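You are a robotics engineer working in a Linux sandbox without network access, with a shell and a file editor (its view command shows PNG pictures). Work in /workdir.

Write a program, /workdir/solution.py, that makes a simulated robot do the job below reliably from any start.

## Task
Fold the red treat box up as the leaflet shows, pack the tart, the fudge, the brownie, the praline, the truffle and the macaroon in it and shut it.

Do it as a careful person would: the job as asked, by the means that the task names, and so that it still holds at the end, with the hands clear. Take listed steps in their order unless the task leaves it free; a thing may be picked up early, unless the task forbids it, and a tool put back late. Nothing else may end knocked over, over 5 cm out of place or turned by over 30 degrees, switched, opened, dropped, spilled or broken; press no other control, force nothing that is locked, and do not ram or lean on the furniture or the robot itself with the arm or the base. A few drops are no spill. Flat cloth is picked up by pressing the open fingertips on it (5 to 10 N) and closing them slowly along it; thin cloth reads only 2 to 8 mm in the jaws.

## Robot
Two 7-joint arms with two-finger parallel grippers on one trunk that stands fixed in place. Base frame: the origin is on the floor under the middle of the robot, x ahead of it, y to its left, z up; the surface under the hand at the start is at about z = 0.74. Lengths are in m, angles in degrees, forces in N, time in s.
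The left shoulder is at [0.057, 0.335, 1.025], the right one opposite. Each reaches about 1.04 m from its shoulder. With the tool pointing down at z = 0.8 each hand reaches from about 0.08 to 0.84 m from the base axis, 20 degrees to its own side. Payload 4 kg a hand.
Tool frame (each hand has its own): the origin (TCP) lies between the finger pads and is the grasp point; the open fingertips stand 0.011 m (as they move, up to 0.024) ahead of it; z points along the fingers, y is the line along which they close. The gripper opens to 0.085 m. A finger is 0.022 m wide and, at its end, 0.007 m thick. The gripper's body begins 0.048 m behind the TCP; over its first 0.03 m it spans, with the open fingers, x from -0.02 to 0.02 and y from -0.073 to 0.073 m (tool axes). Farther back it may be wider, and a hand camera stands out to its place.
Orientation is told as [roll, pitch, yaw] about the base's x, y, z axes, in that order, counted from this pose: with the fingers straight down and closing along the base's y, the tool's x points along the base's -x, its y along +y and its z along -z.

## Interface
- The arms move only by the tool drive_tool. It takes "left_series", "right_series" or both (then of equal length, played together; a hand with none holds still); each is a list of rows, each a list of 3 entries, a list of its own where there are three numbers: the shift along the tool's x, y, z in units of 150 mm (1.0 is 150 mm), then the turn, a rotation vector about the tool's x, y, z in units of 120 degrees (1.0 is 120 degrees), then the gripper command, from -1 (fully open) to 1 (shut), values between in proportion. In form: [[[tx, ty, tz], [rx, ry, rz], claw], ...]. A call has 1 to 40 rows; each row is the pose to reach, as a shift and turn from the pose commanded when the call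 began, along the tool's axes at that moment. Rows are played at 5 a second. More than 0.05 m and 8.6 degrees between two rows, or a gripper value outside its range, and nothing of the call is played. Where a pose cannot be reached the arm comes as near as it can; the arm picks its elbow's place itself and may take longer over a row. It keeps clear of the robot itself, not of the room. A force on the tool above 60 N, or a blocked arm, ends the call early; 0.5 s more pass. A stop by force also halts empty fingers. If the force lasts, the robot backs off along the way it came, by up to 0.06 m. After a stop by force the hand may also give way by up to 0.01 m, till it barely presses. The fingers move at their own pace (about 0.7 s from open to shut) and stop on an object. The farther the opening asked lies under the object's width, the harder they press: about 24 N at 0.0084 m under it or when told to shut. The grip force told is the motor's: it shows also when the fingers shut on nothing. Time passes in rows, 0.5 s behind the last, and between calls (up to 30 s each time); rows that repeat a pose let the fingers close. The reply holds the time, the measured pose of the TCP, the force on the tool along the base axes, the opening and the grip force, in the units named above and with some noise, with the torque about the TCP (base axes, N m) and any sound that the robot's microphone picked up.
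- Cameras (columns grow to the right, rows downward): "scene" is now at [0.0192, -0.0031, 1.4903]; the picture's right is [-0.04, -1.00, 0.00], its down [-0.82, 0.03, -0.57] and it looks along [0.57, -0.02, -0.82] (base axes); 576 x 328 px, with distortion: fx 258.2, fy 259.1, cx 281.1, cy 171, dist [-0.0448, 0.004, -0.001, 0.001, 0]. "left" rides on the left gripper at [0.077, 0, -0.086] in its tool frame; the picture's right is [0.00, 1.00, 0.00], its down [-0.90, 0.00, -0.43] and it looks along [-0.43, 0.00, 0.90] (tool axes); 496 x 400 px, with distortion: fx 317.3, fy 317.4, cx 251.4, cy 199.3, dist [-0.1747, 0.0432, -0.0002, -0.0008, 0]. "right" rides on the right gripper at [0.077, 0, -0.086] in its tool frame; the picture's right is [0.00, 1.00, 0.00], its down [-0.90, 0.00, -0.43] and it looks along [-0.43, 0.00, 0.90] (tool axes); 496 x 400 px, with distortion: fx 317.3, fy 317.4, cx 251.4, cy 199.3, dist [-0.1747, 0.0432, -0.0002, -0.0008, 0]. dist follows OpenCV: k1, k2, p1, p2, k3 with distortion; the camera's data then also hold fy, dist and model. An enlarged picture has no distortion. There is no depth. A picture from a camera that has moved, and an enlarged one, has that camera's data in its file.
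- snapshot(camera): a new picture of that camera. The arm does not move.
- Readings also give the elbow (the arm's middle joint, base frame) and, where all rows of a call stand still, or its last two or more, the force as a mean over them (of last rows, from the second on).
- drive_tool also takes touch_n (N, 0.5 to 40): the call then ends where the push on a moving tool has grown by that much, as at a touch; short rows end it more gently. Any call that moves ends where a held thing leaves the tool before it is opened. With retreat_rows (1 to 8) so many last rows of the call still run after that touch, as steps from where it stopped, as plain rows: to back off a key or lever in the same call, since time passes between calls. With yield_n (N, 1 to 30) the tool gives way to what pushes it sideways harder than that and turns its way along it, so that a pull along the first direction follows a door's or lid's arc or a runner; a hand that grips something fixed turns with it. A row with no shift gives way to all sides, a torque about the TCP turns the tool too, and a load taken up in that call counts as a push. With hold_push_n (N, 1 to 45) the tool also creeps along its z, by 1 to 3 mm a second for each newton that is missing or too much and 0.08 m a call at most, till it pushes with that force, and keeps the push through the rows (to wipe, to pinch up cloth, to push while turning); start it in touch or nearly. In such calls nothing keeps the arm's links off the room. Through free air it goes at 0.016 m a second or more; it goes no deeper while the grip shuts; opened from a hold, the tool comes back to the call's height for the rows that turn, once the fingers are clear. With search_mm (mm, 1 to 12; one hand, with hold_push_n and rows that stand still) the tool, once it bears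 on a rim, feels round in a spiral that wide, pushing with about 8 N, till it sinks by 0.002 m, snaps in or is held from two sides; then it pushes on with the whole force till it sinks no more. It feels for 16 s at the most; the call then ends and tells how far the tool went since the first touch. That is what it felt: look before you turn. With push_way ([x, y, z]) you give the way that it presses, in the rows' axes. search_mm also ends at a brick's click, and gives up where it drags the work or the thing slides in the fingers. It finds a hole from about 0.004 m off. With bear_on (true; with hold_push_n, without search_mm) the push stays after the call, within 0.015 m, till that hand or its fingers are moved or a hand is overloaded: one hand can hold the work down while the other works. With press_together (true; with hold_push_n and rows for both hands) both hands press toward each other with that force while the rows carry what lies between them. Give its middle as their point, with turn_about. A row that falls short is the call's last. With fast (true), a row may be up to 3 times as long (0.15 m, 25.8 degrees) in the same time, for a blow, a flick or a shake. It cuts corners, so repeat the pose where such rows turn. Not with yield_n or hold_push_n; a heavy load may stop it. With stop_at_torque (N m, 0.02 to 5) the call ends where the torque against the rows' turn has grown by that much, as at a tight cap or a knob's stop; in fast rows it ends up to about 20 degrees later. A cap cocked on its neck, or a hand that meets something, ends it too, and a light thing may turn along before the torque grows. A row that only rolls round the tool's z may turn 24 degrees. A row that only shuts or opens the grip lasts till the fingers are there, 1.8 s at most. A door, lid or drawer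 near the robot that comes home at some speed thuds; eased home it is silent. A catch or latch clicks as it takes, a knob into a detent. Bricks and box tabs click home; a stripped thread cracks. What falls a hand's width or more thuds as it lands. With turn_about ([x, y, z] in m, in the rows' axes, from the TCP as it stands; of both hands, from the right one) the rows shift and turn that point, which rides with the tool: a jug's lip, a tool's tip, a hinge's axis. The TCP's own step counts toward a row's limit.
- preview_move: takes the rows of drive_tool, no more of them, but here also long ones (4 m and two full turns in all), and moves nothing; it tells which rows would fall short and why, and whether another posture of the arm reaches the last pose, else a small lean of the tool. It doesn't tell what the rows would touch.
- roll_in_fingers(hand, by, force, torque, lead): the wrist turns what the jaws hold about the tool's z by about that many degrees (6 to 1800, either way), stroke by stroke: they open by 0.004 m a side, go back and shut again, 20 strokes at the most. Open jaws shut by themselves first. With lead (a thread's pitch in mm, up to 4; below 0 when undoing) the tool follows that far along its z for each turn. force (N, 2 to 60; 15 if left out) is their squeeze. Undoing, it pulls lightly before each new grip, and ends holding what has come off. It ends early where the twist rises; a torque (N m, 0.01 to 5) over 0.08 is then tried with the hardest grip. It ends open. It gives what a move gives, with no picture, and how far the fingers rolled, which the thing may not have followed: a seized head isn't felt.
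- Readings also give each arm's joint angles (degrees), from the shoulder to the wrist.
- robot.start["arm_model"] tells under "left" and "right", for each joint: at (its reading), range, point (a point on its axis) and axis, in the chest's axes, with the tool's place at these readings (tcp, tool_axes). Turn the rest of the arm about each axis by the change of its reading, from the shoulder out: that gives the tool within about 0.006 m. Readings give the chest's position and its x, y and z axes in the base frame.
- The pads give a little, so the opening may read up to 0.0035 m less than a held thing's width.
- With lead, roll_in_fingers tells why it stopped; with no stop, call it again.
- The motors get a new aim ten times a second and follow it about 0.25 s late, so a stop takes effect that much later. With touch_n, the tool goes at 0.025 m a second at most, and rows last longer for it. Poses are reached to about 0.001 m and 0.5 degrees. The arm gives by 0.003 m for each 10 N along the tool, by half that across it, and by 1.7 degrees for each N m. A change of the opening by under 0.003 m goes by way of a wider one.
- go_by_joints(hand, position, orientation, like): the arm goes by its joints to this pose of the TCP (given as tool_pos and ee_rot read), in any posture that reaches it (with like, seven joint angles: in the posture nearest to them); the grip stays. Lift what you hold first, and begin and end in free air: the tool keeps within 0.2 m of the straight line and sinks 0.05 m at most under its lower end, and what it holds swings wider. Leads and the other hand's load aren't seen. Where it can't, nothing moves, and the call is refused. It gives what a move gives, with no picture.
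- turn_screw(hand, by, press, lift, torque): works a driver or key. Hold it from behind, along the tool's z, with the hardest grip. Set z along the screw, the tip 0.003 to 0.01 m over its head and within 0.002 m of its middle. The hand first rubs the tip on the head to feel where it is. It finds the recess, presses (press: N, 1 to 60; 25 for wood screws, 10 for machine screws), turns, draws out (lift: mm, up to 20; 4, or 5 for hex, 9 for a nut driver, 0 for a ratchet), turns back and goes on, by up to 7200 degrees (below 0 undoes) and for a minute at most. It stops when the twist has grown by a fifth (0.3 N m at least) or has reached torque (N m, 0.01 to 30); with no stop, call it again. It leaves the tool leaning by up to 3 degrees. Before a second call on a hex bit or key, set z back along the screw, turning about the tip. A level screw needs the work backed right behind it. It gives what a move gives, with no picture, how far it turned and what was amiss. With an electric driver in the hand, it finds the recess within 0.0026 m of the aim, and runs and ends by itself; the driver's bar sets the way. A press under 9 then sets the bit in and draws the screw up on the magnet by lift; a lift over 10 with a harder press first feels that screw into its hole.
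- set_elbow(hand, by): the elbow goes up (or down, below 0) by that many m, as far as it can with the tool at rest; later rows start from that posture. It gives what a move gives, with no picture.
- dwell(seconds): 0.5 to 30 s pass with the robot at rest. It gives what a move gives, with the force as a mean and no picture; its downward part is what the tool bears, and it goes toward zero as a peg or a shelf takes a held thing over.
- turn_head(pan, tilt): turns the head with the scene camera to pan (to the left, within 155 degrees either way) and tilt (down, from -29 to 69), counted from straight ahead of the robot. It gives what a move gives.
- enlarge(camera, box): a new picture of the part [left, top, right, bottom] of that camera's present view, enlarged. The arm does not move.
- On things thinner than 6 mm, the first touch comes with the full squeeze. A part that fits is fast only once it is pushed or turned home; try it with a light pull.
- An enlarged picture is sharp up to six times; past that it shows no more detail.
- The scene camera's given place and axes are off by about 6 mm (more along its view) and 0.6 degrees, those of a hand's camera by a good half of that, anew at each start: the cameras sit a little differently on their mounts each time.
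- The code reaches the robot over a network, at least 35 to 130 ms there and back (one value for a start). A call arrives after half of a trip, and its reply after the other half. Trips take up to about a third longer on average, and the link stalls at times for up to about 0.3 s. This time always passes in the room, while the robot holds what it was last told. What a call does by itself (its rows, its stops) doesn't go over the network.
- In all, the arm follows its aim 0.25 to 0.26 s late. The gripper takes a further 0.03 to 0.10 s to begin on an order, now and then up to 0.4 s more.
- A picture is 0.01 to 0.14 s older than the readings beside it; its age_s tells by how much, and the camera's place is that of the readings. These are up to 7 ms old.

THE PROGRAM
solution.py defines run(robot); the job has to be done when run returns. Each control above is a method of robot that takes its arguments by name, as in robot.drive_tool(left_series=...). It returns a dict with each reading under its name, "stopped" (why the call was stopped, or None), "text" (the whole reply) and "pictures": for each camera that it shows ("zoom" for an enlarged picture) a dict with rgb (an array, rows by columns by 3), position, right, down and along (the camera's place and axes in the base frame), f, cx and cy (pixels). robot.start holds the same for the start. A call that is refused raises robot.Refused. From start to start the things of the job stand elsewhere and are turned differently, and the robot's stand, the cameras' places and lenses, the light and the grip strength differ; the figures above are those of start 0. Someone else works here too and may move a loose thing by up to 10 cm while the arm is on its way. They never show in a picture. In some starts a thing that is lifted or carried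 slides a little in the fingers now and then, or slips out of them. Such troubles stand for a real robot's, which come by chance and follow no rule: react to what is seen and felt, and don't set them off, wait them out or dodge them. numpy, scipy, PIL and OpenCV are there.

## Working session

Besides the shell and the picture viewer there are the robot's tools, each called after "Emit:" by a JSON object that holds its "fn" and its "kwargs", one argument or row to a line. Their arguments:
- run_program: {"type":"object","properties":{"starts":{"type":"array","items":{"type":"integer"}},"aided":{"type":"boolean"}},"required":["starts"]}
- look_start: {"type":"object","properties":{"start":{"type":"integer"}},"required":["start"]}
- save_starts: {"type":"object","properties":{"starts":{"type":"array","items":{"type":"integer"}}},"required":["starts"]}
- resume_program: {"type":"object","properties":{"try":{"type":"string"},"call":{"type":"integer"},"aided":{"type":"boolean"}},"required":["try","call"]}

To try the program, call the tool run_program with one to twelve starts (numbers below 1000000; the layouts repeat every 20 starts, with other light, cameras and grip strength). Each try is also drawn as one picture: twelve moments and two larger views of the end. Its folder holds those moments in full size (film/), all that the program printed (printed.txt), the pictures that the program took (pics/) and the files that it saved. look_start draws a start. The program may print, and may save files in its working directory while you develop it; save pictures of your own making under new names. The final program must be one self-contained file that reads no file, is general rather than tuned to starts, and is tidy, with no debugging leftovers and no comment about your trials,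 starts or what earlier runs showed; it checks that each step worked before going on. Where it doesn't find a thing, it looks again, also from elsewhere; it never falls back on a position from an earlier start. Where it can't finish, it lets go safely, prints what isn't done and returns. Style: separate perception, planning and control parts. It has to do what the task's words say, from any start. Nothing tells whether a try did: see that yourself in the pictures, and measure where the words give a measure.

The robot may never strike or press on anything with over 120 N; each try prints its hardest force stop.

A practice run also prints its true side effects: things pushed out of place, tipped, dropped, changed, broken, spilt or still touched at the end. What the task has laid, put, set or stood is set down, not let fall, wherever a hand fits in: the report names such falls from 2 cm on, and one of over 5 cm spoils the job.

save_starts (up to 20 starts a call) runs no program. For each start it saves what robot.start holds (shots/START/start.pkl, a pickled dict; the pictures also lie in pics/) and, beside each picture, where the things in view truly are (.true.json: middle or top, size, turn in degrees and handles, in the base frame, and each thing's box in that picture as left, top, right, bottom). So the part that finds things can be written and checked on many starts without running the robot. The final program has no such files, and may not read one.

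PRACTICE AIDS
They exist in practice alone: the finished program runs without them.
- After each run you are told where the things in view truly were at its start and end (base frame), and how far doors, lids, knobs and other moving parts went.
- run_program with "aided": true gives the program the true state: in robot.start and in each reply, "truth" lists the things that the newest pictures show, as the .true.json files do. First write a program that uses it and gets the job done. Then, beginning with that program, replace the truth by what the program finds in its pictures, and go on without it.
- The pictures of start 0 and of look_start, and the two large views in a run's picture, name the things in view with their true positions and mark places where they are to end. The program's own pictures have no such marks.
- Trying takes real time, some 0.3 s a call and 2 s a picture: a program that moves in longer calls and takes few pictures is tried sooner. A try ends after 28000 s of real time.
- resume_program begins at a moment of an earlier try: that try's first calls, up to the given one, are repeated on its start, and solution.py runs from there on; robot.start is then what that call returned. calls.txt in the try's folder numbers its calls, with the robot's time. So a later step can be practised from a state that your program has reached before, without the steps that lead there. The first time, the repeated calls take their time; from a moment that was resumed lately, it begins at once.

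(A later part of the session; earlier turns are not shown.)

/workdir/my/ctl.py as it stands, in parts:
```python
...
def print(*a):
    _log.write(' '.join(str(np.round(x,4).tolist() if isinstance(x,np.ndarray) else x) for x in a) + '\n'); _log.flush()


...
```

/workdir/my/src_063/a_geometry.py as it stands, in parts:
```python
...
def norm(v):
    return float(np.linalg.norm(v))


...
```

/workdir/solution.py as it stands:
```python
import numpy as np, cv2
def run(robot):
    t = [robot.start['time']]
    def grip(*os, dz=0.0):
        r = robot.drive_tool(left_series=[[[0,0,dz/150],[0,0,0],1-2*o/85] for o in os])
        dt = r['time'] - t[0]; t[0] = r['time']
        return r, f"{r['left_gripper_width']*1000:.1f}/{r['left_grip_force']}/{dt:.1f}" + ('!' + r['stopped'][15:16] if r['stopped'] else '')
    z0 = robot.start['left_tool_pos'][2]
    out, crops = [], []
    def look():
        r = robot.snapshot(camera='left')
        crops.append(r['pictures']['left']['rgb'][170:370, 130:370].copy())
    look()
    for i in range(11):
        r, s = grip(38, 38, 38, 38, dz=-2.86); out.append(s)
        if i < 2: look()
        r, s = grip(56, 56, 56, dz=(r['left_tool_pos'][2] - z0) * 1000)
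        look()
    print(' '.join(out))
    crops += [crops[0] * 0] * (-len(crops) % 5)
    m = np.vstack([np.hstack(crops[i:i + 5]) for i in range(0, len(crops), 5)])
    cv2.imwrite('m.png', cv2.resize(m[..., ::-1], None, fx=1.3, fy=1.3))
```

```bash
cd /workdir && grep -h "held thing left" runs/0[56]*/log.txt | cut -c1-110 | head -40; cat > my/g_head.py <<'E'
import numpy as np, cv2
class G:
    def __init__(s, robot): s.r = robot; s.t = robot.start['time']; s.z0 = robot.start['left_tool_pos'][2]; s.last = robot.start
    def grip(s, *os, dz=0.0, **k):
        r = s.last = s.r.drive_tool(left_series=[[[0,0,dz/150],[0,0,0],1-2*o/85] for o in os], **k)
        dt = r['time'] - s.t; s.t = r['time']
        return f"{r['left_gripper_width']*1000:.1f}/{r['left_grip_force']}/{dt:.1f}" + ('!' + r['stopped'][15:16] if r['stopped'] else '')
    def back(s, o=56): return s.grip(o, o, o, dz=(s.last['left_tool_pos'][2] - s.z0) * 1000)
    def width(s):
        im = s.r.snapshot(camera='left')['pictures']['left']['rgb'].astype(float)
        row = im[300:312, 170:330].mean(axis=(0, 2)); dark = row < (np.median(row[55:105]) + row.max()) / 2
        i = j = 80
        while i > 0 and dark[i - 1]: i -= 1
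        while j < 159 and dark[j + 1]: j += 1
        return j - i + 1
E
cat my/g_head.py > solution.py; cat >> solution.py <<'E'
def run(robot):
    g = G(robot); print('w', g.width())
    print(g.grip(38, 38, 38, 38)); g.back(); print('w', g.width())
    for k in range(4):
        print(' '.join([(g.grip(38, 38, 38, 38), g.back())[0] for i in range(15)]), 'w', g.width())
E
```

```text
  roll_inner_wall #129 t201 L(1,86,51)F(-1,2,4)w30.0g1 R(0,-56,2)F(1,-5,31) | fbe=83 ffe=90 fw=90 iw=28 nbe=84
  roll_inner_wall #130 t202 L(1,87,51)F(-1,1,2)w27.4g2 R(0,-56,2)F(-0,-5,32) | fbe=83 ffe=90 fw=88 iw=30 nbe=8
  roll_inner_wall #132 t204 L(0,87,38)F(-3,-0,1)w25.2g6 R(0,-56,2)F(0,-4,32) | fbe=83 ffe=90 fw=88 iw=43 nbe=8
  roll_inner_wall #121 t182 L(0,88,49)F(0,1,1)w27.6g5 R(-0,-55,2)F(1,-6,32) | fbe=81 ffe=89 fw=86 iw=39 nbe=83
  roll_inner_wall #123 t184 L(0,88,43)F(-0,-0,4)w25.8g1 R(-0,-55,2)F(2,-5,33) | fbe=81 ffe=89 fw=87 iw=34 nbe=
  roll_inner_wall #125 t186 L(0,87,35)F(2,-2,0)w24.4g4 R(-1,-55,2)F(1,-5,32) | fbe=81 ffe=90 fw=88 iw=44 nbe=8
  roll_inner_wall #114 t174 L(-2,86,33)F(-1,-3,-0)w24.9g5 R(0,-56,2)F(-2,-6,33) | fbe=83 ffe=90 fw=88 iw=47 nb
  pick #248 t392 L(13,270,3)F(-0,1,-0)w35.1g1 R(-3,-389,61)F(-1,0,-0) | fwg=90 flap=78 fw=90 iw=99 nfe=90 nwg=
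  pick #256 t402 L(13,269,4)F(1,0,0)w34.5g2 R(-3,-389,61)F(0,-1,-1) | fwg=90 flap=78 fw=90 iw=99 nfe=90 nwg=90
  roll_inner_wall #157 t236 L(-0,88,35)F(1,-2,-1)w23.8g5 R(-3,-54,3)F(-1,-5,34) | fbe=83 ffe=90 fw=88 iw=47 nb
  roll_inner_wall #135 t203 L(0,86,56)F(1,0,4)w34.2g1 R(-1,-55,3)F(0,-5,32) | fbe=83 ffe=91 fw=90 iw=61 nbe=83
  pick #286 t442 L(-155,296,3)F(1,-1,1)w41.2g4 R(-1,-387,59)F(-0,1,0) | fwg=94 flap=78 fw=90 iw=99 nfe=90 nwg=
  roll_inner_wall #120 t195 L(1,86,54)F(-1,1,4)w30.8g0 R(2,-56,2)F(-1,-6,31) | fbe=83 ffe=90 fs=88 fw=90 iw=34
  roll_inner_wall #138 t203 L(1,84,55)F(-1,2,0)w30.7g2 R(-3,-55,3)F(-1,-6,32) | fbe=81 ffe=90 fw=90 iw=32 nbe=
  roll_inner_wall #141 t206 L(1,89,42)F(-2,0,2)w24.5g5 R(-3,-55,3)F(-1,-6,32) | fbe=81 ffe=89 fw=88 iw=38 nbe=
  roll_inner_wall #126 t189 L(1,88,41)F(1,-1,-0)w24.4g5 R(0,-58,2)F(0,-4,33) | fbe=84 ffe=89 fw=88 iw=42 nbe=8
  roll_inner_wall #114 t176 L(0,85,48)F(-1,2,4)w27.7g5 R(-1,-55,2)F(1,-6,31) | fbe=82 ffe=90 fw=89 iw=80 nbe=8
  roll_inner_wall #116 t178 L(-0,88,43)F(1,1,1)w24.2g4 R(-1,-55,2)F(1,-7,33) | fbe=82 ffe=89 fw=87 iw=99 nbe=8
  roll_inner_wall #120 t184 L(-1,85,11)F(-0,-1,-0)w27.0g3 R(-1,-55,2)F(1,-5,32) | fbe=82 ffe=90 fw=90 iw=125 n
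  roll_inner_wall #126 t201 L(-1,87,35)F(-1,-0,-0)w24.6g5 R(-1,-57,2)F(1,-5,30) | fbe=82 ffe=90 fw=88 iw=46 nb
  roll_inner_wall #131 t207 L(1,89,47)F(1,0,2)w28.2g4 R(1,-57,3)F(1,-5,32) | fbe=82 ffe=89 fw=84 iw=37 nbe=81 
  roll_inner_wall #133 t210 L(-0,87,42)F(1,-0,1)w24.0g3 R(1,-56,3)F(1,-5,34) | fbe=82 ffe=90 fw=88 iw=34 nbe=8
  roll_inner_wall #127 t188 L(0,87,54)F(0,0,3)w34.1g1 R(-0,-55,3)F(-1,-6,32) | fbe=82 ffe=90 fw=89 iw=64 nbe=8
  roll_inner_wall #129 t190 L(0,87,49)F(0,-0,4)w28.0g2 R(-0,-55,3)F(-0,-5,31) | fbe=82 ffe=89 fw=87 iw=82 nbe=
  roll_inner_wall #131 t192 L(0,89,42)F(2,-1,1)w23.7g3 R(-0,-55,3)F(0,-6,32) | fbe=82 ffe=89 fw=88 iw=103 nbe=
  roll_inner_wall #133 t196 L(-0,85,58)F(1,2,4)w36.8g0 R(1,-55,2)F(-0,-5,33) | fbe=86 ffe=93 fs=86 fw=91 iw=29
  roll_inner_wall #136 t199 L(-0,88,49)F(-0,1,3)w29.9g0 R(1,-55,2)F(-2,-7,32) | fbe=86 ffe=90 fs=88 fw=89 iw=2
  roll_inner_wall #141 t205 L(-1,87,10)F(-0,-3,-1)w26.5g2 R(1,-55,2)F(-2,-5,32) | fbe=86 ffe=90 fs=90 fw=89 iw
  touch #280 t425 L(-54,-39,21)F(0,0,0)w30.7g0 R(2,-389,61)F(0,-0,-1) | bw=36 fbe=86 flap=77 iw=98 nbe=84 nfe=
  roll_inner_wall #125 t194 L(0,87,52)F(-0,0,2)w31.2g3 R(-1,-55,2)F(-1,-6,32) | fbe=84 ffe=89 fw=85 iw=30 nbe=
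  roll_inner_wall #127 t196 L(0,87,48)F(1,0,2)w28.0g4 R(-1,-55,2)F(-0,-6,32) | fbe=84 ffe=89 fw=86 iw=30 nbe=8
  roll_inner_wall #130 t199 L(0,86,35)F(2,-3,0)w24.4g4 R(-1,-54,2)F(-1,-5,31) | fbe=84 ffe=90 fw=88 iw=44 nbe=
  carry_in #277 t438 L(-53,-34,78)F(0,-0,0)w30.3g0 R(-3,-388,60)F(0,-1,-0) | bw=36 fbe=85 flap=77 iw=94 nbe=84
  carry_in #315 t497 L(157,295,41)F(-1,-1,-0)w29.3g0 R(-4,-389,60)F(-0,-1,1) | fwg=90 flap=77 fw=90 iw=94 nwg=
  roll_inner_wall #117 t183 L(0,88,46)F(1,0,2)w27.6g2 R(-0,-56,2)F(1,-6,31) | fbe=81 ffe=89 fw=85 iw=94 nbe=83
  roll_inner_wall #120 t186 L(-1,87,34)F(-1,-2,-1)w23.8g3 R(-0,-56,2)F(2,-5,30) | fbe=81 ffe=90 fw=88 iw=120 n
  roll_inner_wall #119 t189 L(1,85,53)F(-1,1,4)w33.2g1 R(0,-57,3)F(1,-7,32) | fbe=84 ffe=91 fw=90 iw=32 nbe=82
  roll_inner_wall #121 t192 L(1,87,48)F(0,0,2)w27.4g4 R(0,-57,3)F(1,-6,30) | fbe=84 ffe=89 fw=86 iw=33 nbe=82 
  roll_inner_wall #123 t194 L(0,88,45)F(1,1,5)w25.7g2 R(0,-57,3)F(1,-5,30) | fbe=84 ffe=89 fw=88 iw=30 nbe=82 
  roll_inner_wall #124 t196 L(0,87,43)F(1,0,1)w23.6g4 R(0,-57,3)F(1,-5,31) | fbe=84 ffe=90 fw=88 iw=31 nbe=82 
```

Emit:
{"fn": "resume_program", "kwargs": {
  "try": "064_start123",
  "call": 281
}}

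```text
start 123: the program ran to its end; ended at 658 s after 128 calls; force stops 0; side effects: sweet brownie broken; picture: runs/078_start123/film.png
truly, at the start (base frame, m): red treat box middle [0.548, -0.241, 0.741], turned 155.0 degrees; tart middle [0.509, 0.318, 0.749], turned 100.0 degrees; red treat box inside top [0.548, -0.243, 0.743], turned 155.0 degrees; fudge middle [0.434, 0.185, 0.749], turned -109.0 degrees; brownie middle [0.426, 0.322, 0.749], turned 40.0 degrees; praline middle [0.623, 0.183, 0.748], turned 153.0 degrees; truffle middle [0.466, 0.045, 0.753], turned 161.0 degrees; macaroon middle [0.57, 0.085, 0.752], turned -174.0 degrees; red treat box right front ear middle [0.491, -0.08, 0.741], turned to -0.0 degrees (shut 90.0, open 0.0); red treat box right side middle [0.44, -0.191, 0.741], turned to 0.0 degrees (shut 90.0, open 0.0); red treat box front wall middle [0.6, -0.128, 0.741], turned to -0.0 degrees (shut 90.0, open 0.0); red treat box wall top middle [0.613, -0.1, 0.741], turned to -0.0 degrees (shut 90.0, open 0.0); red treat box inner wall middle [0.626, -0.072, 0.741], turned to -0.0 degrees (shut 90.0, open 0.0); red treat box right back ear middle [0.389, -0.303, 0.741], turned to 0.0 degrees (shut 90.0, open 0.0); red treat box back wall middle [0.497, -0.354, 0.741], turned to -0.0 degrees (shut 90.0, open 0.0); red treat box left front ear middle [0.708, -0.179, 0.741], turned to -0.0 degrees (shut 90.0, open 0.0)
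truly, at the end (base frame, m): red treat box middle [0.532, -0.12, 0.741], turned 177.0 degrees; tart middle [0.482, -0.094, 0.752], turned 99.0 degrees; red treat box inside top [0.532, -0.121, 0.743], turned 177.0 degrees; fudge middle [0.479, -0.153, 0.752], turned 177.0 degrees; brownie middle [0.425, 0.317, 0.749], turned 39.0 degrees; praline middle [0.623, 0.183, 0.748], turned 153.0 degrees; truffle middle [0.466, 0.045, 0.753], turned 161.0 degrees; macaroon middle [0.57, 0.085, 0.752], turned -174.0 degrees; red treat box lid flap middle [0.518, -0.4, 0.901], turned to 78.2 degrees (shut 90.0, open 0.0); red treat box lid middle [0.521, -0.335, 0.827], turned to -0.6 degrees (shut 90.0, open 0.0); red treat box left lid wing middle [0.609, -0.33, 0.847], turned to 89.9 degrees (shut 90.0, open 0.0); red treat box right lid wing middle [0.435, -0.321, 0.847], turned to 90.4 degrees (shut 90.0, open 0.0); red treat box back wall middle [0.526, -0.238, 0.758], turned to 36.1 degrees (shut 90.0, open 0.0); red treat box left back ear middle [0.59, -0.218, 0.769], turned to 84.7 degrees (shut 90.0, open 0.0); red treat box right back ear middle [0.464, -0.213, 0.77], turned to 84.2 degrees (shut 90.0, open 0.0); red treat box wall top middle [0.536, -0.026, 0.797], turned to 81.1 degrees (shut 90.0, open 0.0)
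truly, parts that move: red treat box right front ear turns from 90 (shut) to 0 (open) degrees: -0 at the start, -0 to -0 on the way, -0 at the end; red treat box right side turns from 90 (shut) to 0 (open) degrees: 0 at the start, 0 to 0 on the way, 0 at the end; red treat box front wall turns from 90 (shut) to 0 (open) degrees: -0 at the start, -0 to -0 on the way, -0 at the end; red treat box wall top turns from 90 (shut) to 0 (open) degrees: -0 at the start, -0 to 81.1 on the way, 81.1 at the end; red treat box inner wall turns from 90 (shut) to 0 (open) degrees: -0 at the start, -0 to -0 on the way, -0 at the end; red treat box right back ear turns from 90 (shut) to 0 (open) degrees: 0 at the start, 0 to 84.2 on the way, 84.2 at the end; red treat box back wall turns from 90 (shut) to 0 (open) degrees: -0 at the start, -0 to 36.1 on the way, 36.1 at the end; red treat box left front ear turns from 90 (shut) to 0 (open) degrees: -0 at the start, -0 to -0 on the way, -0 at the end
w 108
38.2/1.3/2.1!4
w 104
36.7/2.2/1.7 38.6/1.6/1.8 38.8/2.3/1.6 38.8/0.2/2.0!4 38.1/1.2/1.7 38.6/2.0/1.6 38.8/2.1/1.6 39.2/1.8/1.5 38.9/3.2/1.6 38.6/3.2/1.5 38.9/1.9/1.7 38.2/4.8/1.8 38.5/5.4/1.7 38.9/3.7/1.8 38.3/7.0/1.7 w 103
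38.2/2.9/1.6 39.1/4.3/1.8 39.2/5.9/1.8 38.4/0.8/1.3!2 38.2/1.2/1.6 37.0/2.7/1.7 36.6/2.2/1.8 38.0/0.7/2.1!4 38.3/1.6/1.6 38.8/1.5/1.6 38.6/2.1/1.6 38.4/2.2/1.8 39.0/2.5/1.7 38.6/3.2/2.2 38.2/3.4/2.2 w 52
39.0/4.4/2.0 38.3/5.6/2.0 36.2/0.7/2.1!4 38.8/1.2/1.6 38.4/2.1/1.7 38.8/2.3/1.6 38.8/2.7/1.8 39.0/1.4/1.7 38.7/2.3/1.8 38.9/3.0/1.7 39.8/3.1/1.7!3 38.8/0.7/1.5 38.1/0.9/1.7 39.0/2.0/1.6 39.1/2.4/1.6 w 54
39.1/1.3/1.9 38.9/2.7/2.2 41.2/1.1/2.3 38.8/1.7/1.8 38.0/0.0/2.0!4 38.7/1.9/1.8 37.7/1.8/1.6 38.7/2.9/1.6 38.7/2.2/1.7 38.7/3.4/1.8 38.8/4.3/1.8 38.5/3.8/2.3 36.2/2.3/1.8 36.8/2.4/1.7 39.3/4.3/2.0 w 102
```

```bash
cd /workdir && cat > my/g_head.py <<'E'
import numpy as np, cv2
from scipy.spatial.transform import Rotation
def reach(o): return float(np.interp(o, [0, 20, 40, 60, 75, 85], [24, 23.6, 22.2, 18.8, 14.8, 11]))
class G:
    def __init__(s, robot): s.r = robot; s.t = robot.start['time']; s.z0 = robot.start['left_tool_pos'][2] * 1000 - reach(56); s.last = robot.start
    def grip(s, o, n=4, up=0.0, **k):
        dz = s.last['left_tool_pos'][2] * 1000 - (s.z0 + reach(o) + up)
        r = s.last = s.r.drive_tool(left_series=[[[0,0,dz/150],[0,0,0],1-2*o/85]] * n, **k)
        dt = r['time'] - s.t; s.t = r['time']
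        return f"{r['left_gripper_width']*1000:.1f}/{r['left_grip_force']}" + ('!' + r['stopped'][15:16] if r['stopped'] else '')
    def truth(s): return next(x for x in s.last['truth'] if x['name'] == 'brownie')
    def width(s):
        p = s.r.snapshot(camera='left')['pictures']['left']; b = s.truth()
        right = np.array(p['right']); right[2] = 0; right /= np.linalg.norm(right); fwd = np.cross([0, 0, 1], right)
        u = np.arange(-27, 27, 0.1); ws = []
        R = np.array([p['right'], p['down'], p['along']]); K = np.array([[p['f'], 0, p['cx']], [0, p['fy'], p['cy']], [0, 0, 1]])
        for v in (-13, -10, 10, 13):
            P = np.array([*b['centre'][:2], 0.7575]) + np.outer(u / 1000, right) + fwd * v / 1000
            px = cv2.projectPoints((P - p['position']) @ R.T, np.zeros(3), np.zeros(3), K, np.array(p['dist']))[0].astype(np.float32)
            row = cv2.remap(p['rgb'].astype(np.float32).mean(axis=2), px, None, cv2.INTER_LINEAR)[:, 0]
            c = len(u) // 2; base = np.median(row[c - 150:c + 150]); e = []
            for side in (row[c:], row[c::-1]):
                e.append(150 + np.argmax(side[150:] > (base + side[150:].max()) / 2))
            ws.append(sum(e) / 10)
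        return f"W{np.median(ws):.1f}"
E
cat my/g_head.py > solution.py; cat >> solution.py <<'E'
def run(robot):
    g = G(robot); g.grip(56, 1); print(g.width())
    for o in (40.5, 40, 39.5, 39):
        out = []
        for i in range(12):
            g.grip(45.5, 2); s = g.grip(o)
            if i % 3 == 0:
                s += '>' + g.grip(o, 3, up=15) + f"z{g.truth()['centre'][2]*1000-749:.0f}"; g.grip(o, 2)
            out.append(s); g.grip(56, 2)
            if i in (0, 5, 11): out.append(g.width())
        print(o, ' '.join(out))
E
```

```text
(no output)
```

Emit:
{"fn": "resume_program", "kwargs": {
  "try": "064_start123",
  "call": 281,
  "aided": true
}}

```text
start 123: the program ran to its end; ended at 644 s after 190 calls; force stops 0; side effects: none; picture: runs/079_start123/film.png
truly, at the start (base frame, m): red treat box middle [0.548, -0.241, 0.741], turned 155.0 degrees; tart middle [0.509, 0.318, 0.749], turned 100.0 degrees; red treat box inside top [0.548, -0.243, 0.743], turned 155.0 degrees; fudge middle [0.434, 0.185, 0.749], turned -109.0 degrees; brownie middle [0.426, 0.322, 0.749], turned 40.0 degrees; praline middle [0.623, 0.183, 0.748], turned 153.0 degrees; truffle middle [0.466, 0.045, 0.753], turned 161.0 degrees; macaroon middle [0.57, 0.085, 0.752], turned -174.0 degrees; red treat box right front ear middle [0.491, -0.08, 0.741], turned to -0.0 degrees (shut 90.0, open 0.0); red treat box right side middle [0.44, -0.191, 0.741], turned to 0.0 degrees (shut 90.0, open 0.0); red treat box front wall middle [0.6, -0.128, 0.741], turned to -0.0 degrees (shut 90.0, open 0.0); red treat box wall top middle [0.613, -0.1, 0.741], turned to -0.0 degrees (shut 90.0, open 0.0); red treat box inner wall middle [0.626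, -0.072, 0.741], turned to -0.0 degrees (shut 90.0, open 0.0); red treat box right back ear middle [0.389, -0.303, 0.741], turned to 0.0 degrees (shut 90.0, open 0.0); red treat box back wall middle [0.497, -0.354, 0.741], turned to -0.0 degrees (shut 90.0, open 0.0); red treat box left front ear middle [0.708, -0.179, 0.741], turned to -0.0 degrees (shut 90.0, open 0.0)
truly, at the end (base frame, m): red treat box middle [0.532, -0.12, 0.741], turned 177.0 degrees; tart middle [0.482, -0.094, 0.752], turned 99.0 degrees; red treat box inside top [0.532, -0.121, 0.743], turned 177.0 degrees; fudge middle [0.479, -0.153, 0.752], turned 177.0 degrees; brownie middle [0.426, 0.321, 0.749], turned 39.0 degrees; praline middle [0.623, 0.183, 0.748], turned 153.0 degrees; truffle middle [0.466, 0.045, 0.753], turned 161.0 degrees; macaroon middle [0.57, 0.085, 0.752], turned -174.0 degrees; red treat box lid flap middle [0.518, -0.4, 0.901], turned to 78.2 degrees (shut 90.0, open 0.0); red treat box lid middle [0.521, -0.335, 0.827], turned to -0.6 degrees (shut 90.0, open 0.0); red treat box left lid wing middle [0.609, -0.33, 0.847], turned to 89.9 degrees (shut 90.0, open 0.0); red treat box right lid wing middle [0.435, -0.321, 0.847], turned to 90.4 degrees (shut 90.0, open 0.0); red treat box back wall middle [0.526, -0.238, 0.758], turned to 36.1 degrees (shut 90.0, open 0.0); red treat box left back ear middle [0.59, -0.218, 0.769], turned to 84.7 degrees (shut 90.0, open 0.0); red treat box right back ear middle [0.464, -0.213, 0.77], turned to 84.2 degrees (shut 90.0, open 0.0); red treat box wall top middle [0.536, -0.026, 0.797], turned to 81.1 degrees (shut 90.0, open 0.0)
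truly, parts that move: red treat box right front ear turns from 90 (shut) to 0 (open) degrees: -0 at the start, -0 to -0 on the way, -0 at the end; red treat box right side turns from 90 (shut) to 0 (open) degrees: 0 at the start, 0 to 0 on the way, 0 at the end; red treat box front wall turns from 90 (shut) to 0 (open) degrees: -0 at the start, -0 to -0 on the way, -0 at the end; red treat box wall top turns from 90 (shut) to 0 (open) degrees: -0 at the start, -0 to 81.1 on the way, 81.1 at the end; red treat box inner wall turns from 90 (shut) to 0 (open) degrees: -0 at the start, -0 to -0 on the way, -0 at the end; red treat box right back ear turns from 90 (shut) to 0 (open) degrees: 0 at the start, 0 to 84.2 on the way, 84.2 at the end; red treat box back wall turns from 90 (shut) to 0 (open) degrees: -0 at the start, -0 to 36.1 on the way, 36.1 at the end; red treat box left front ear turns from 90 (shut) to 0 (open) degrees: -0 at the start, -0 to -0 on the way, -0 at the end
W41.5
40.5 40.2/0.6>40.2/0.8z15 W41.3 40.7/0.6 40.5/1.1 40.4/0.5>41.0/1.0z15 41.2/1.0 40.9/0.3 W40.6 41.3/0.0>41.3/0.2z0 41.1/0.1 40.5/1.4 40.6/1.6>40.6/1.1z15 40.7/0.5 41.3/0.7 W40.5
40 40.2/0.3>40.2/0.7z14 W40.5 40.5/0.6 40.9/1.3 39.8/1.4>39.8/1.2z14 40.7/0.8 40.8/1.2 W40.5 40.7/0.9>40.7/0.4z16 39.9/1.2 40.1/0.3 40.1/0.9>40.1/0.9z14 40.8/0.9 39.9/0.5 W40.5
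39.5 38.2/1.2>38.2/0.8z14 W40.6 39.5/1.1 39.5/0.9 39.8/0.9>39.8/1.0z15 38.0/1.8 37.8/1.5 W40.4 39.9/1.1>39.5/0.5z15 40.0/0.9 38.2/1.5 37.8/1.5>37.8/1.1z16 37.9/0.9 37.8/1.3 W40.3
39 39.2/0.7>39.2/0.8z17 W40.4 39.3/0.1!4 39.8/0.9 39.1/0.7>39.1/1.1z15 39.3/0.8 39.6/1.2 W39.2 39.4/0.2>39.4/0.8z16 38.7/0.6 39.2/1.1 39.7/0.6>39.7/0.4z14 39.4/1.0 38.9/0.6 W39.3
```

```bash
cd /workdir && cat > my/g_head.py <<'E'
import numpy as np, cv2
def reach(o): return float(np.interp(o, [0, 20, 40, 60, 75, 85], [24, 23.6, 22.2, 18.8, 14.8, 11]))
class G:
    def __init__(s, robot):
        s.r = robot; s.last = robot.start; s.z0 = 743.0; s.T = {x['name']: x for x in robot.start['truth']}
    def goto(s, name, turn=0):
        s.name = name; b = s.T[name]; yaw = (b['yaw'] + 45) % 90 - 45 if name == 'brownie' else 0
        s.last = s.r.go_by_joints(hand='left', position=[*b['centre'][:2], 0.86], orientation=[0, 0, (yaw + turn) % 360 - 180], like=[0, 25, 0, 90, 0, 65, 0])
        s.open = 56 if name == 'brownie' else 62
        s.grip(s.open, 3, up=55); s.note()
        s.grip(s.open, 2, up=15); s.grip(s.open, 2)
    def note(s): s.T.update({x['name']: x for x in s.last.get('truth', [])})
    def leave(s): s.grip(s.open, 2, up=40); s.grip(s.open, 2, up=80)
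    def grip(s, o, n=4, up=0.0, **k):
        dz = np.clip(s.last['left_tool_pos'][2] * 1000 - (s.z0 + reach(o) + up), -49, 49)
        r = s.last = s.r.drive_tool(left_series=[[[0,0,float(dz)/150],[0,0,0],1-2*o/85]] * n, **k); s.note()
        return f"{r['left_gripper_width']*1000:.1f}/{r['left_grip_force']}" + ('!' if r['stopped'] else '')
    def lift(s, o):
        t = s.grip(o, 3, up=20); z = s.T[s.name]['centre'][2] * 1000 - 749; s.grip(o, 2)
        return '^' if z > 15 else f'>{t}z{z:.0f}'
    def width(s):
        p = s.r.snapshot(camera='left')['pictures']['left']; b = s.T[s.name]
        right = np.array(p['right']); right[2] = 0; right /= np.linalg.norm(right); fwd = np.cross([0, 0, 1], right)
        u = np.arange(-s.open / 2 + 1, s.open / 2 - 1, 0.1); ws = []
        R = np.array([p['right'], p['down'], p['along']]); K = np.array([[p['f'], 0, p['cx']], [0, p['fy'], p['cy']], [0, 0, 1]])
        im = np.log(p['rgb'].astype(np.float32) + 6); im = im[..., 0] - im[..., 1]
        for v in ((-10, -5, 5, 10) if s.name == 'brownie' else (-2, 0, 2)):
            P = np.array([*b['centre'][:2], 0.757]) + np.outer(u / 1000, right) + fwd * v / 1000
            px = cv2.projectPoints((P - p['position']) @ R.T, np.zeros(3), np.zeros(3), K, np.array(p['dist']))[0].astype(np.float32)
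            row = cv2.remap(im, px, None, cv2.INTER_LINEAR)[:, 0]
            c = len(u) // 2; base = np.median(row[c - 150:c + 150]); e = []
            for side in (row[c:], row[c::-1]):
                e.append(150 + np.argmax(side[150:] < (base + side[150:].min()) / 2))
            ws.append(sum(e) / 10)
        return f"W{np.median(ws):.1f}"
    def series(s, o, n, pre=None, lifts=4):
        out = [s.width()]
        for i in range(n):
            if pre: s.grip(pre, 2)
            t = s.grip(o)
            if i % lifts == 0: t += s.lift(o)
            out.append(t); s.grip(s.open, 2)
            if i in (0, n - 1) or '!' in t: out.append(s.width())
        print(s.name, o, ' '.join(out))
E
cat my/g_head.py > solution.py; cat >> solution.py <<'E'
def run(robot):
    g = G(robot)
    g.goto('brownie'); g.series(40, 20, 45.5); g.leave()
    g.goto('tart'); g.series(44.5, 16, 51); g.series(42.5, 20); g.leave()
E
```

```text
(no output)
```

Emit:
{"fn": "run_program", "kwargs": {
  "starts": [17,3,10],
  "aided": true
}}

```text
start 17: the program ran to its end; ended at 234 s after 206 calls; force stops 0; side effects: none; picture: runs/080_start17/film.png
truly, at the start (base frame, m): red treat box middle [0.527, -0.206, 0.741], turned -180.0 degrees; tart middle [0.404, 0.087, 0.749], turned 153.0 degrees; red treat box inside top [0.527, -0.208, 0.743], turned -180.0 degrees; fudge middle [0.56, 0.177, 0.749], turned -145.0 degrees; brownie middle [0.401, 0.225, 0.749], turned -163.0 degrees; praline middle [0.539, 0.277, 0.748], turned 130.0 degrees; truffle middle [0.619, 0.058, 0.753], turned -115.0 degrees; macaroon middle [0.625, 0.31, 0.752], turned 7.0 degrees; red treat box front wall middle [0.527, -0.082, 0.741], turned to -0.0 degrees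 (shut 90.0, open 0.0); red treat box wall top middle [0.527, -0.051, 0.741], turned to -0.0 degrees (shut 90.0, open 0.0); red treat box right side middle [0.408, -0.207, 0.741], turned to 0.0 degrees (shut 90.0, open 0.0); red treat box right front ear middle [0.408, -0.084, 0.741], turned to -0.0 degrees (shut 90.0, open 0.0); red treat box left side middle [0.647, -0.206, 0.741], turned to 0.0 degrees (shut 90.0, open 0.0); red treat box inner wall middle [0.526, -0.021, 0.741], turned to -0.0 degrees (shut 90.0, open 0.0); red treat box left front ear middle [0.646, -0.083, 0.741], turned to -0.0 degrees (shut 90.0, open 0.0); red treat box back wall middle [0.528, -0.331, 0.741], turned to -0.0 degrees (shut 90.0, open 0.0)
truly, at the end (base frame, m): red treat box middle [0.527, -0.206, 0.741], turned -180.0 degrees; tart middle [0.413, 0.088, 0.749], turned 154.0 degrees; red treat box inside top [0.527, -0.208, 0.743], turned -180.0 degrees; fudge middle [0.56, 0.177, 0.749], turned -145.0 degrees; brownie middle [0.402, 0.226, 0.749], turned -163.0 degrees; praline middle [0.539, 0.277, 0.748], turned 130.0 degrees; truffle middle [0.619, 0.058, 0.753], turned -115.0 degrees; macaroon middle [0.625, 0.31, 0.752], turned 7.0 degrees; red treat box inner wall middle [0.526, -0.021, 0.741], turned to -0.0 degrees (shut 90.0, open 0.0); red treat box right front ear middle [0.408, -0.084, 0.741], turned to -0.0 degrees (shut 90.0, open 0.0); red treat box wall top middle [0.527, -0.051, 0.741], turned to -0.0 degrees (shut 90.0, open 0.0); red treat box front wall middle [0.527, -0.082, 0.741], turned to -0.0 degrees (shut 90.0, open 0.0); red treat box right side middle [0.408, -0.207, 0.741], turned to 0.0 degrees (shut 90.0, open 0.0); red treat box left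 side middle [0.647, -0.206, 0.741], turned to 0.0 degrees (shut 90.0, open 0.0); red treat box left front ear middle [0.646, -0.083, 0.741], turned to -0.0 degrees (shut 90.0, open 0.0); red treat box back wall middle [0.528, -0.331, 0.741], turned to -0.0 degrees (shut 90.0, open 0.0)
truly, parts that move: red treat box front wall turns from 90 (shut) to 0 (open) degrees: -0 at the start, -0 to -0 on the way, -0 at the end; red treat box wall top turns from 90 (shut) to 0 (open) degrees: -0 at the start, -0 to -0 on the way, -0 at the end; red treat box right side turns from 90 (shut) to 0 (open) degrees: 0 at the start, 0 to 0 on the way, 0 at the end; red treat box right front ear turns from 90 (shut) to 0 (open) degrees: -0 at the start, -0 to -0 on the way, -0 at the end; red treat box left side turns from 90 (shut) to 0 (open) degrees: 0 at the start, 0 to 0 on the way, 0 at the end; red treat box inner wall turns from 90 (shut) to 0 (open) degrees: -0 at the start, -0 to -0 on the way, -0 at the end; red treat box left front ear turns from 90 (shut) to 0 (open) degrees: -0 at the start, -0 to -0 on the way, -0 at the end; red treat box back wall turns from 90 (shut) to 0 (open) degrees: -0 at the start, -0 to -0 on the way, -0 at the end
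brownie 40 W37.2 41.1/1.2^ W37.2 40.6/1.1 40.9/1.5 40.7/0.6! W37.0 40.9/0.9!^ W37.0 40.4/1.0 41.0/1.0 40.1/0.5 40.8/1.0^ 40.8/1.0! W37.0 38.7/1.9 40.5/1.1 40.7/1.2^ 40.3/0.8 41.1/0.7 40.2/0.7 40.7/1.2^ 40.2/1.0! W37.0 40.7/1.1 40.3/1.2 W37.0
tart 44.5 W40.2 44.9/0.7^ W40.3 44.7/0.8 45.1/0.5 45.9/0.8! W40.1 44.5/1.2^ 44.8/0.7 45.4/0.5 48.3/0.1! W40.3 47.3/0.0!>45.2/0.1z0 W40.6 44.4/0.7 44.8/0.3 45.0/0.6 44.9/1.6!^ W40.8 45.1/1.1! W40.1 44.2/0.1 44.8/0.6 W40.8
tart 42.5 W40.8 43.4/1.0^ W40.0 42.7/0.6 43.7/0.8 43.2/2.2 43.2/1.6^ 43.8/0.6 43.3/1.7 43.2/17.8 43.2/1.4^ 43.7/1.1 43.4/1.8 43.3/1.4 43.3/1.7^ 43.7/1.1 42.6/1.3 43.5/1.0 43.0/1.5^ 43.6/0.9 43.2/1.3 43.2/1.9 W40.4

start 3: the program ran to its end; ended at 224 s after 208 calls; force stops 0; side effects: none; picture: runs/080_start3/film.png
truly, at the start (base frame, m): red treat box middle [0.548, -0.241, 0.741], turned 155.0 degrees; tart middle [0.509, 0.318, 0.749], turned 100.0 degrees; red treat box inside top [0.548, -0.243, 0.743], turned 155.0 degrees; fudge middle [0.434, 0.185, 0.749], turned -109.0 degrees; brownie middle [0.426, 0.322, 0.749], turned 40.0 degrees; praline middle [0.623, 0.183, 0.748], turned 153.0 degrees; truffle middle [0.466, 0.045, 0.753], turned 161.0 degrees; macaroon middle [0.57, 0.085, 0.752], turned -174.0 degrees; red treat box right front ear middle [0.491, -0.08, 0.741], turned to -0.0 degrees (shut 90.0, open 0.0); red treat box right side middle [0.44, -0.191, 0.741], turned to 0.0 degrees (shut 90.0, open 0.0); red treat box front wall middle [0.6, -0.128, 0.741], turned to -0.0 degrees (shut 90.0, open 0.0); red treat box wall top middle [0.613, -0.1, 0.741], turned to -0.0 degrees (shut 90.0, open 0.0); red treat box inner wall middle [0.626, -0.072, 0.741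], turned to -0.0 degrees (shut 90.0, open 0.0); red treat box right back ear middle [0.389, -0.303, 0.741], turned to 0.0 degrees (shut 90.0, open 0.0); red treat box back wall middle [0.497, -0.354, 0.741], turned to -0.0 degrees (shut 90.0, open 0.0); red treat box left front ear middle [0.708, -0.179, 0.741], turned to -0.0 degrees (shut 90.0, open 0.0)
truly, at the end (base frame, m): red treat box middle [0.548, -0.241, 0.741], turned 155.0 degrees; tart middle [0.516, 0.317, 0.749], turned 103.0 degrees; red treat box inside top [0.548, -0.243, 0.743], turned 155.0 degrees; fudge middle [0.434, 0.185, 0.749], turned -109.0 degrees; brownie middle [0.423, 0.321, 0.749], turned 40.0 degrees; praline middle [0.623, 0.183, 0.748], turned 153.0 degrees; truffle middle [0.466, 0.045, 0.753], turned 161.0 degrees; macaroon middle [0.57, 0.085, 0.752], turned -174.0 degrees; red treat box right front ear middle [0.491, -0.08, 0.741], turned to -0.0 degrees (shut 90.0, open 0.0); red treat box right side middle [0.44, -0.191, 0.741], turned to 0.0 degrees (shut 90.0, open 0.0); red treat box front wall middle [0.6, -0.128, 0.741], turned to -0.0 degrees (shut 90.0, open 0.0); red treat box wall top middle [0.613, -0.1, 0.741], turned to -0.0 degrees (shut 90.0, open 0.0); red treat box inner wall middle [0.626, -0.072, 0.741], turned to -0.0 degrees (shut 90.0, open 0.0); red treat box right back ear middle [0.389, -0.303, 0.741], turned to 0.0 degrees (shut 90.0, open 0.0); red treat box back wall middle [0.497, -0.354, 0.741], turned to -0.0 degrees (shut 90.0, open 0.0); red treat box left front ear middle [0.708, -0.179, 0.741], turned to -0.0 degrees (shut 90.0, open 0.0)
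truly, parts that move: red treat box right front ear turns from 90 (shut) to 0 (open) degrees: -0 at the start, -0 to -0 on the way, -0 at the end; red treat box right side turns from 90 (shut) to 0 (open) degrees: 0 at the start, 0 to 0 on the way, 0 at the end; red treat box front wall turns from 90 (shut) to 0 (open) degrees: -0 at the start, -0 to -0 on the way, -0 at the end; red treat box wall top turns from 90 (shut) to 0 (open) degrees: -0 at the start, -0 to -0 on the way, -0 at the end; red treat box inner wall turns from 90 (shut) to 0 (open) degrees: -0 at the start, -0 to -0 on the way, -0 at the end; red treat box right back ear turns from 90 (shut) to 0 (open) degrees: 0 at the start, 0 to 0 on the way, 0 at the end; red treat box back wall turns from 90 (shut) to 0 (open) degrees: -0 at the start, -0 to -0 on the way, -0 at the end; red treat box left front ear turns from 90 (shut) to 0 (open) degrees: -0 at the start, -0 to -0 on the way, -0 at the end
brownie 40 W38.3 38.6/1.3^ W38.2 40.4/1.2! W37.6 40.9/0.5 38.4/0.9 40.8/1.1^ 40.2/0.6 40.4/0.6 38.9/1.2 38.3/1.2^ 40.8/1.0 38.9/0.8 38.8/1.4 38.8/1.4^ 38.7/1.0 38.7/1.4 41.4/1.2 40.2/0.9^ 40.9/0.9 40.1/1.4 40.9/0.2 W37.7
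tart 44.5 W42.6 44.9/1.0^ W42.8 45.1/0.4 45.3/0.4! W42.9 44.5/1.0 44.9/0.7^ 44.7/0.4 45.5/0.8! W42.8 44.9/0.7 44.9/0.1^ 44.9/0.5 45.6/0.2! W42.7 44.1/0.3 44.9/0.7^ 45.2/1.0 45.6/0.1! W42.9 44.8/1.3 W42.9
tart 42.5 W42.9 42.9/1.3^ W42.9 42.8/1.3 42.8/1.7 43.3/1.3 42.4/1.1^ 43.0/1.0 43.0/0.2 43.9/1.5! W42.8 44.9/0.3>43.7/1.8!z0 W42.8 42.9/0.9 43.9/0.0 42.6/1.6 42.9/1.1^ 43.0/1.3! W42.1 43.2/9.7 42.9/1.1 43.9/1.5!^ W42.5 43.1/0.8! W42.6 43.3/1.1! W42.6 43.0/2.9! W42.5

start 10: the program ran to its end; ended at 227 s after 203 calls; force stops 0; side effects: sweet brownie broken; picture: runs/080_start10/film.png
truly, at the start (base frame, m): red treat box middle [0.45, -0.132, 0.741], turned 171.0 degrees; tart middle [0.591, 0.328, 0.749], turned -175.0 degrees; red treat box inside top [0.449, -0.134, 0.743], turned 171.0 degrees; fudge middle [0.522, 0.253, 0.749], turned 47.0 degrees; brownie middle [0.602, 0.048, 0.749], turned 14.0 degrees; praline middle [0.507, 0.136, 0.748], turned -26.0 degrees; truffle middle [0.709, 0.222, 0.753], turned -99.0 degrees; macaroon middle [0.631, 0.144, 0.752], turned -4.0 degrees; red treat box left side middle [0.568, -0.151, 0.741], turned to -0.0 degrees (shut 90.0, open 0.0); red treat box left back ear middle [0.549, -0.272, 0.741], turned to 0.0 degrees (shut 90.0, open 0.0); red treat box back wall middle [0.431, -0.255, 0.741], turned to -0.0 degrees (shut 90.0, open 0.0); red treat box left front ear middle [0.586, -0.029, 0.741], turned to -0.0 degrees (shut 90.0, open 0.0); red treat box front wall middle [0.469, -0.01, 0.741], turned to -0.0 degrees (shut 90.0, open 0.0); red treat box right side middle [0.332, -0.114, 0.741], turned to -0.0 degrees (shut 90.0, open 0.0); red treat box right back ear middle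 [0.313, -0.235, 0.741], turned to 0.0 degrees (shut 90.0, open 0.0); red treat box wall top middle [0.473, 0.021, 0.741], turned to -0.0 degrees (shut 90.0, open 0.0)
truly, at the end (base frame, m): red treat box middle [0.45, -0.132, 0.741], turned 171.0 degrees; tart middle [0.598, 0.327, 0.749], turned -180.0 degrees; red treat box inside top [0.449, -0.134, 0.743], turned 171.0 degrees; fudge middle [0.522, 0.253, 0.749], turned 47.0 degrees; brownie middle [0.599, 0.06, 0.76], turned 14.0 degrees; praline middle [0.507, 0.136, 0.748], turned -26.0 degrees; truffle middle [0.709, 0.222, 0.753], turned -99.0 degrees; macaroon middle [0.631, 0.144, 0.752], turned -4.0 degrees; red treat box left side middle [0.568, -0.151, 0.741], turned to -0.0 degrees (shut 90.0, open 0.0); red treat box left back ear middle [0.549, -0.272, 0.741], turned to 0.0 degrees (shut 90.0, open 0.0); red treat box back wall middle [0.431, -0.255, 0.741], turned to -0.0 degrees (shut 90.0, open 0.0); red treat box inner wall middle [0.478, 0.051, 0.741], turned to -0.0 degrees (shut 90.0, open 0.0); red treat box left front ear middle [0.586, -0.029, 0.741], turned to -0.0 degrees (shut 90.0, open 0.0); red treat box front wall middle [0.469, -0.01, 0.741], turned to -0.0 degrees (shut 90.0, open 0.0); red treat box wall top middle [0.473, 0.021, 0.741], turned to -0.0 degrees (shut 90.0, open 0.0); red treat box right side middle [0.332, -0.114, 0.741], turned to -0.0 degrees (shut 90.0, open 0.0)
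truly, parts that move: red treat box left side turns from 90 (shut) to 0 (open) degrees: -0 at the start, -0 to -0 on the way, -0 at the end; red treat box left back ear turns from 90 (shut) to 0 (open) degrees: 0 at the start, 0 to 0 on the way, 0 at the end; red treat box back wall turns from 90 (shut) to 0 (open) degrees: -0 at the start, -0 to -0 on the way, -0 at the end; red treat box left front ear turns from 90 (shut) to 0 (open) degrees: -0 at the start, -0 to -0 on the way, -0 at the end; red treat box front wall turns from 90 (shut) to 0 (open) degrees: -0 at the start, -0 to -0 on the way, -0 at the end; red treat box right side turns from 90 (shut) to 0 (open) degrees: -0 at the start, -0 to -0 on the way, -0 at the end; red treat box right back ear turns from 90 (shut) to 0 (open) degrees: 0 at the start, 0 to 0 on the way, 0 at the end; red treat box wall top turns from 90 (shut) to 0 (open) degrees: -0 at the start, -0 to -0 on the way, -0 at the end
brownie 40 W42.2 40.7/0.0!>40.7/0.1z0 W30.0 40.4/0.1 40.3/0.0 40.6/0.1 40.6/0.0>40.6/0.0z11 40.2/0.0 40.5/0.0 40.4/0.1 40.4/0.0>40.4/0.2z11 40.4/0.1 40.3/0.0 40.5/0.1 40.4/0.1>40.4/0.0z11 40.3/0.0 40.6/0.1 40.6/0.1 40.5/0.0>40.5/0.0z11 40.4/0.1 40.6/0.1 40.4/0.0 W30.0
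tart 44.5 W48.8 44.8/0.8^ W48.8 45.0/0.8 45.3/0.9 46.0/0.1! W48.8 45.2/0.1^ 43.3/0.9 43.3/1.4 45.2/0.1 43.2/1.1^ 46.0/0.1! W48.8 44.8/0.9! W48.5 44.8/0.2 45.3/0.5^ 43.0/1.2 43.7/1.8 44.5/0.6 W48.7
tart 42.5 W48.7 42.9/1.6^ W48.6 43.3/1.2 41.8/1.7 42.7/1.4 43.4/1.1^ 42.2/1.6 43.1/1.6 43.6/1.5! W47.8 43.1/1.0^ 43.2/0.7 41.2/2.0 42.0/1.2 46.0/0.1!^ W47.4 42.8/0.9 42.7/1.2! W47.4 42.5/0.6 41.1/1.3^ 41.2/1.6 41.7/1.3 42.8/0.8 W47.6
```

```bash
cd /workdir && ls runs/080_start10/pics | grep png | tr '\n' ' '; sed -n 1,14p runs/080_start10/calls.txt | tr '\n' ';'; python3 - <<'E'
from PIL import Image
import glob
fs=sorted(glob.glob('/workdir/runs/080_start10/pics/*_left.png'))[1:4]
m=Image.new('RGB',(496*3,400))
for i,f in enumerate(fs): m.paste(Image.open(f).convert('RGB'),(i*496,0))
m.save('/workdir/my/m1.png')
E
```

```text
000_left.png 000_right.png 000_scene.png 006_left.png 013_left.png 092_left.png 101_left.png 108_left.png 119_left.png 146_left.png 150_left.png 170_left.png 172_left.png 177_left.png 196_left.png 213_left.png 218_left.png 232_left.png 1 10.6 s go_by_joints;2 11.8 s drive_tool;3 12.7 s drive_tool;4 13.7 s drive_tool;5 13.7 s snapshot;6 14.7 s drive_tool;7 16.4 s drive_tool;8 17.6 s drive_tool;9 18.6 s drive_tool;10 19.5 s drive_tool;11 19.6 s snapshot;12 20.5 s drive_tool;13 22.4 s drive_tool;14 23.3 s drive_tool;
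```

View /workdir/my/m1.png

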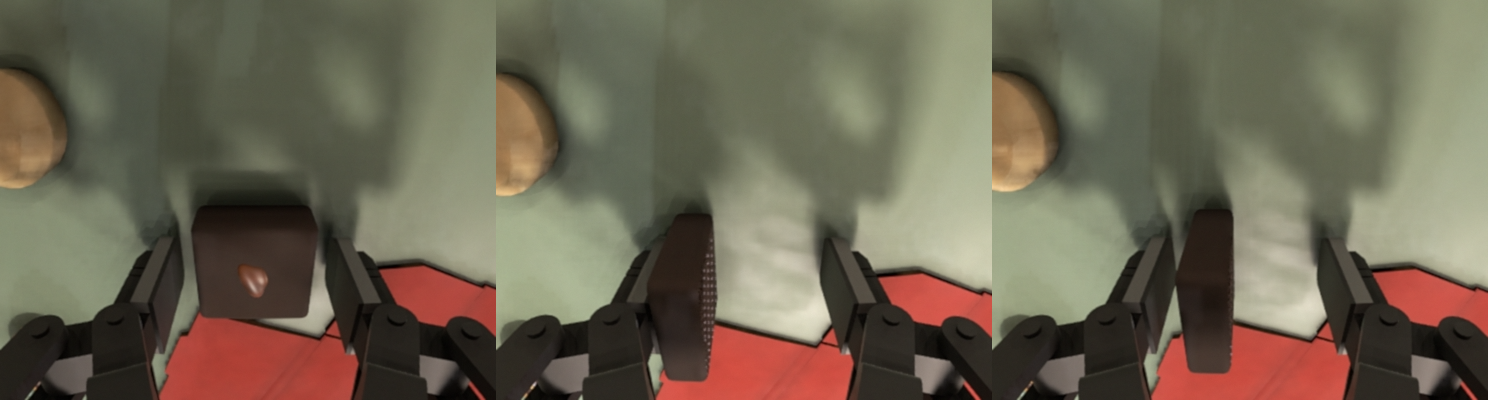

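```bash
cd /workdir && cat > solution.py <<'E'
def run(robot):
    print([x for x in robot.start['truth'] if x['name'] == 'brownie'])
E
```

```text
(no output)
```

Emit:
{"fn": "resume_program", "kwargs": {
  "try": "080_start10",
  "call": 8,
  "aided": true
}}

```text
start 10: the program ran to its end; ended at 18 s after 0 calls; force stops 0; side effects: none; picture: runs/081_start10/film.png
truly, at the start (base frame, m): red treat box middle [0.45, -0.132, 0.741], turned 171.0 degrees; tart middle [0.591, 0.328, 0.749], turned -175.0 degrees; red treat box inside top [0.449, -0.134, 0.743], turned 171.0 degrees; fudge middle [0.522, 0.253, 0.749], turned 47.0 degrees; brownie middle [0.602, 0.048, 0.749], turned 14.0 degrees; praline middle [0.507, 0.136, 0.748], turned -26.0 degrees; truffle middle [0.709, 0.222, 0.753], turned -99.0 degrees; macaroon middle [0.631, 0.144, 0.752], turned -4.0 degrees; red treat box left side middle [0.568, -0.151, 0.741], turned to -0.0 degrees (shut 90.0, open 0.0); red treat box left back ear middle [0.549, -0.272, 0.741], turned to 0.0 degrees (shut 90.0, open 0.0); red treat box back wall middle [0.431, -0.255, 0.741], turned to -0.0 degrees (shut 90.0, open 0.0); red treat box left front ear middle [0.586, -0.029, 0.741], turned to -0.0 degrees (shut 90.0, open 0.0); red treat box front wall middle [0.469, -0.01, 0.741], turned to -0.0 degrees (shut 90.0, open 0.0); red treat box right side middle [0.332, -0.114, 0.741], turned to -0.0 degrees (shut 90.0, open 0.0); red treat box right back ear middle [0.313, -0.235, 0.741], turned to 0.0 degrees (shut 90.0, open 0.0); red treat box wall top middle [0.473, 0.021, 0.741], turned to -0.0 degrees (shut 90.0, open 0.0)
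truly, at the end (base frame, m): red treat box middle [0.45, -0.132, 0.741], turned 171.0 degrees; tart middle [0.591, 0.328, 0.749], turned -175.0 degrees; red treat box inside top [0.449, -0.134, 0.743], turned 171.0 degrees; fudge middle [0.522, 0.253, 0.749], turned 47.0 degrees; brownie middle [0.602, 0.048, 0.749], turned 14.0 degrees; praline middle [0.507, 0.136, 0.748], turned -26.0 degrees; truffle middle [0.709, 0.222, 0.753], turned -99.0 degrees; macaroon middle [0.631, 0.144, 0.752], turned -4.0 degrees; red treat box left front ear middle [0.586, -0.029, 0.741], turned to -0.0 degrees (shut 90.0, open 0.0); red treat box inner wall middle [0.478, 0.051, 0.741], turned to -0.0 degrees (shut 90.0, open 0.0); red treat box wall top middle [0.473, 0.021, 0.741], turned to -0.0 degrees (shut 90.0, open 0.0); red treat box front wall middle [0.469, -0.01, 0.741], turned to -0.0 degrees (shut 90.0, open 0.0); red treat box left side middle [0.568, -0.151, 0.741], turned to -0.0 degrees (shut 90.0, open 0.0); red treat box right front ear middle [0.351, 0.007, 0.741], turned to -0.0 degrees (shut 90.0, open 0.0); box leaflet middle [0.864, -0.058, 0.873], turned -104.0 degrees; red treat box left back ear middle [0.549, -0.272, 0.741], turned to 0.0 degrees (shut 90.0, open 0.0)
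truly, parts that move: red treat box left side turns from 90 (shut) to 0 (open) degrees: -0 at the start, -0 to -0 on the way, -0 at the end; red treat box left back ear turns from 90 (shut) to 0 (open) degrees: 0 at the start, 0 to 0 on the way, 0 at the end; red treat box back wall turns from 90 (shut) to 0 (open) degrees: -0 at the start, -0 to -0 on the way, -0 at the end; red treat box left front ear turns from 90 (shut) to 0 (open) degrees: -0 at the start, -0 to -0 on the way, -0 at the end; red treat box front wall turns from 90 (shut) to 0 (open) degrees: -0 at the start, -0 to -0 on the way, -0 at the end; red treat box right side turns from 90 (shut) to 0 (open) degrees: -0 at the start, -0 to -0 on the way, -0 at the end; red treat box right back ear turns from 90 (shut) to 0 (open) degrees: 0 at the start, 0 to 0 on the way, 0 at the end; red treat box wall top turns from 90 (shut) to 0 (open) degrees: -0 at the start, -0 to -0 on the way, -0 at the end
[{'name': 'brownie', 'centre': [0.602, 0.048, 0.749], 'size': [0.042, 0.042, 0.018], 'yaw': 14.0, 'tilt': 0, 'foot_top_z': [0.74, 0.758]}]
```

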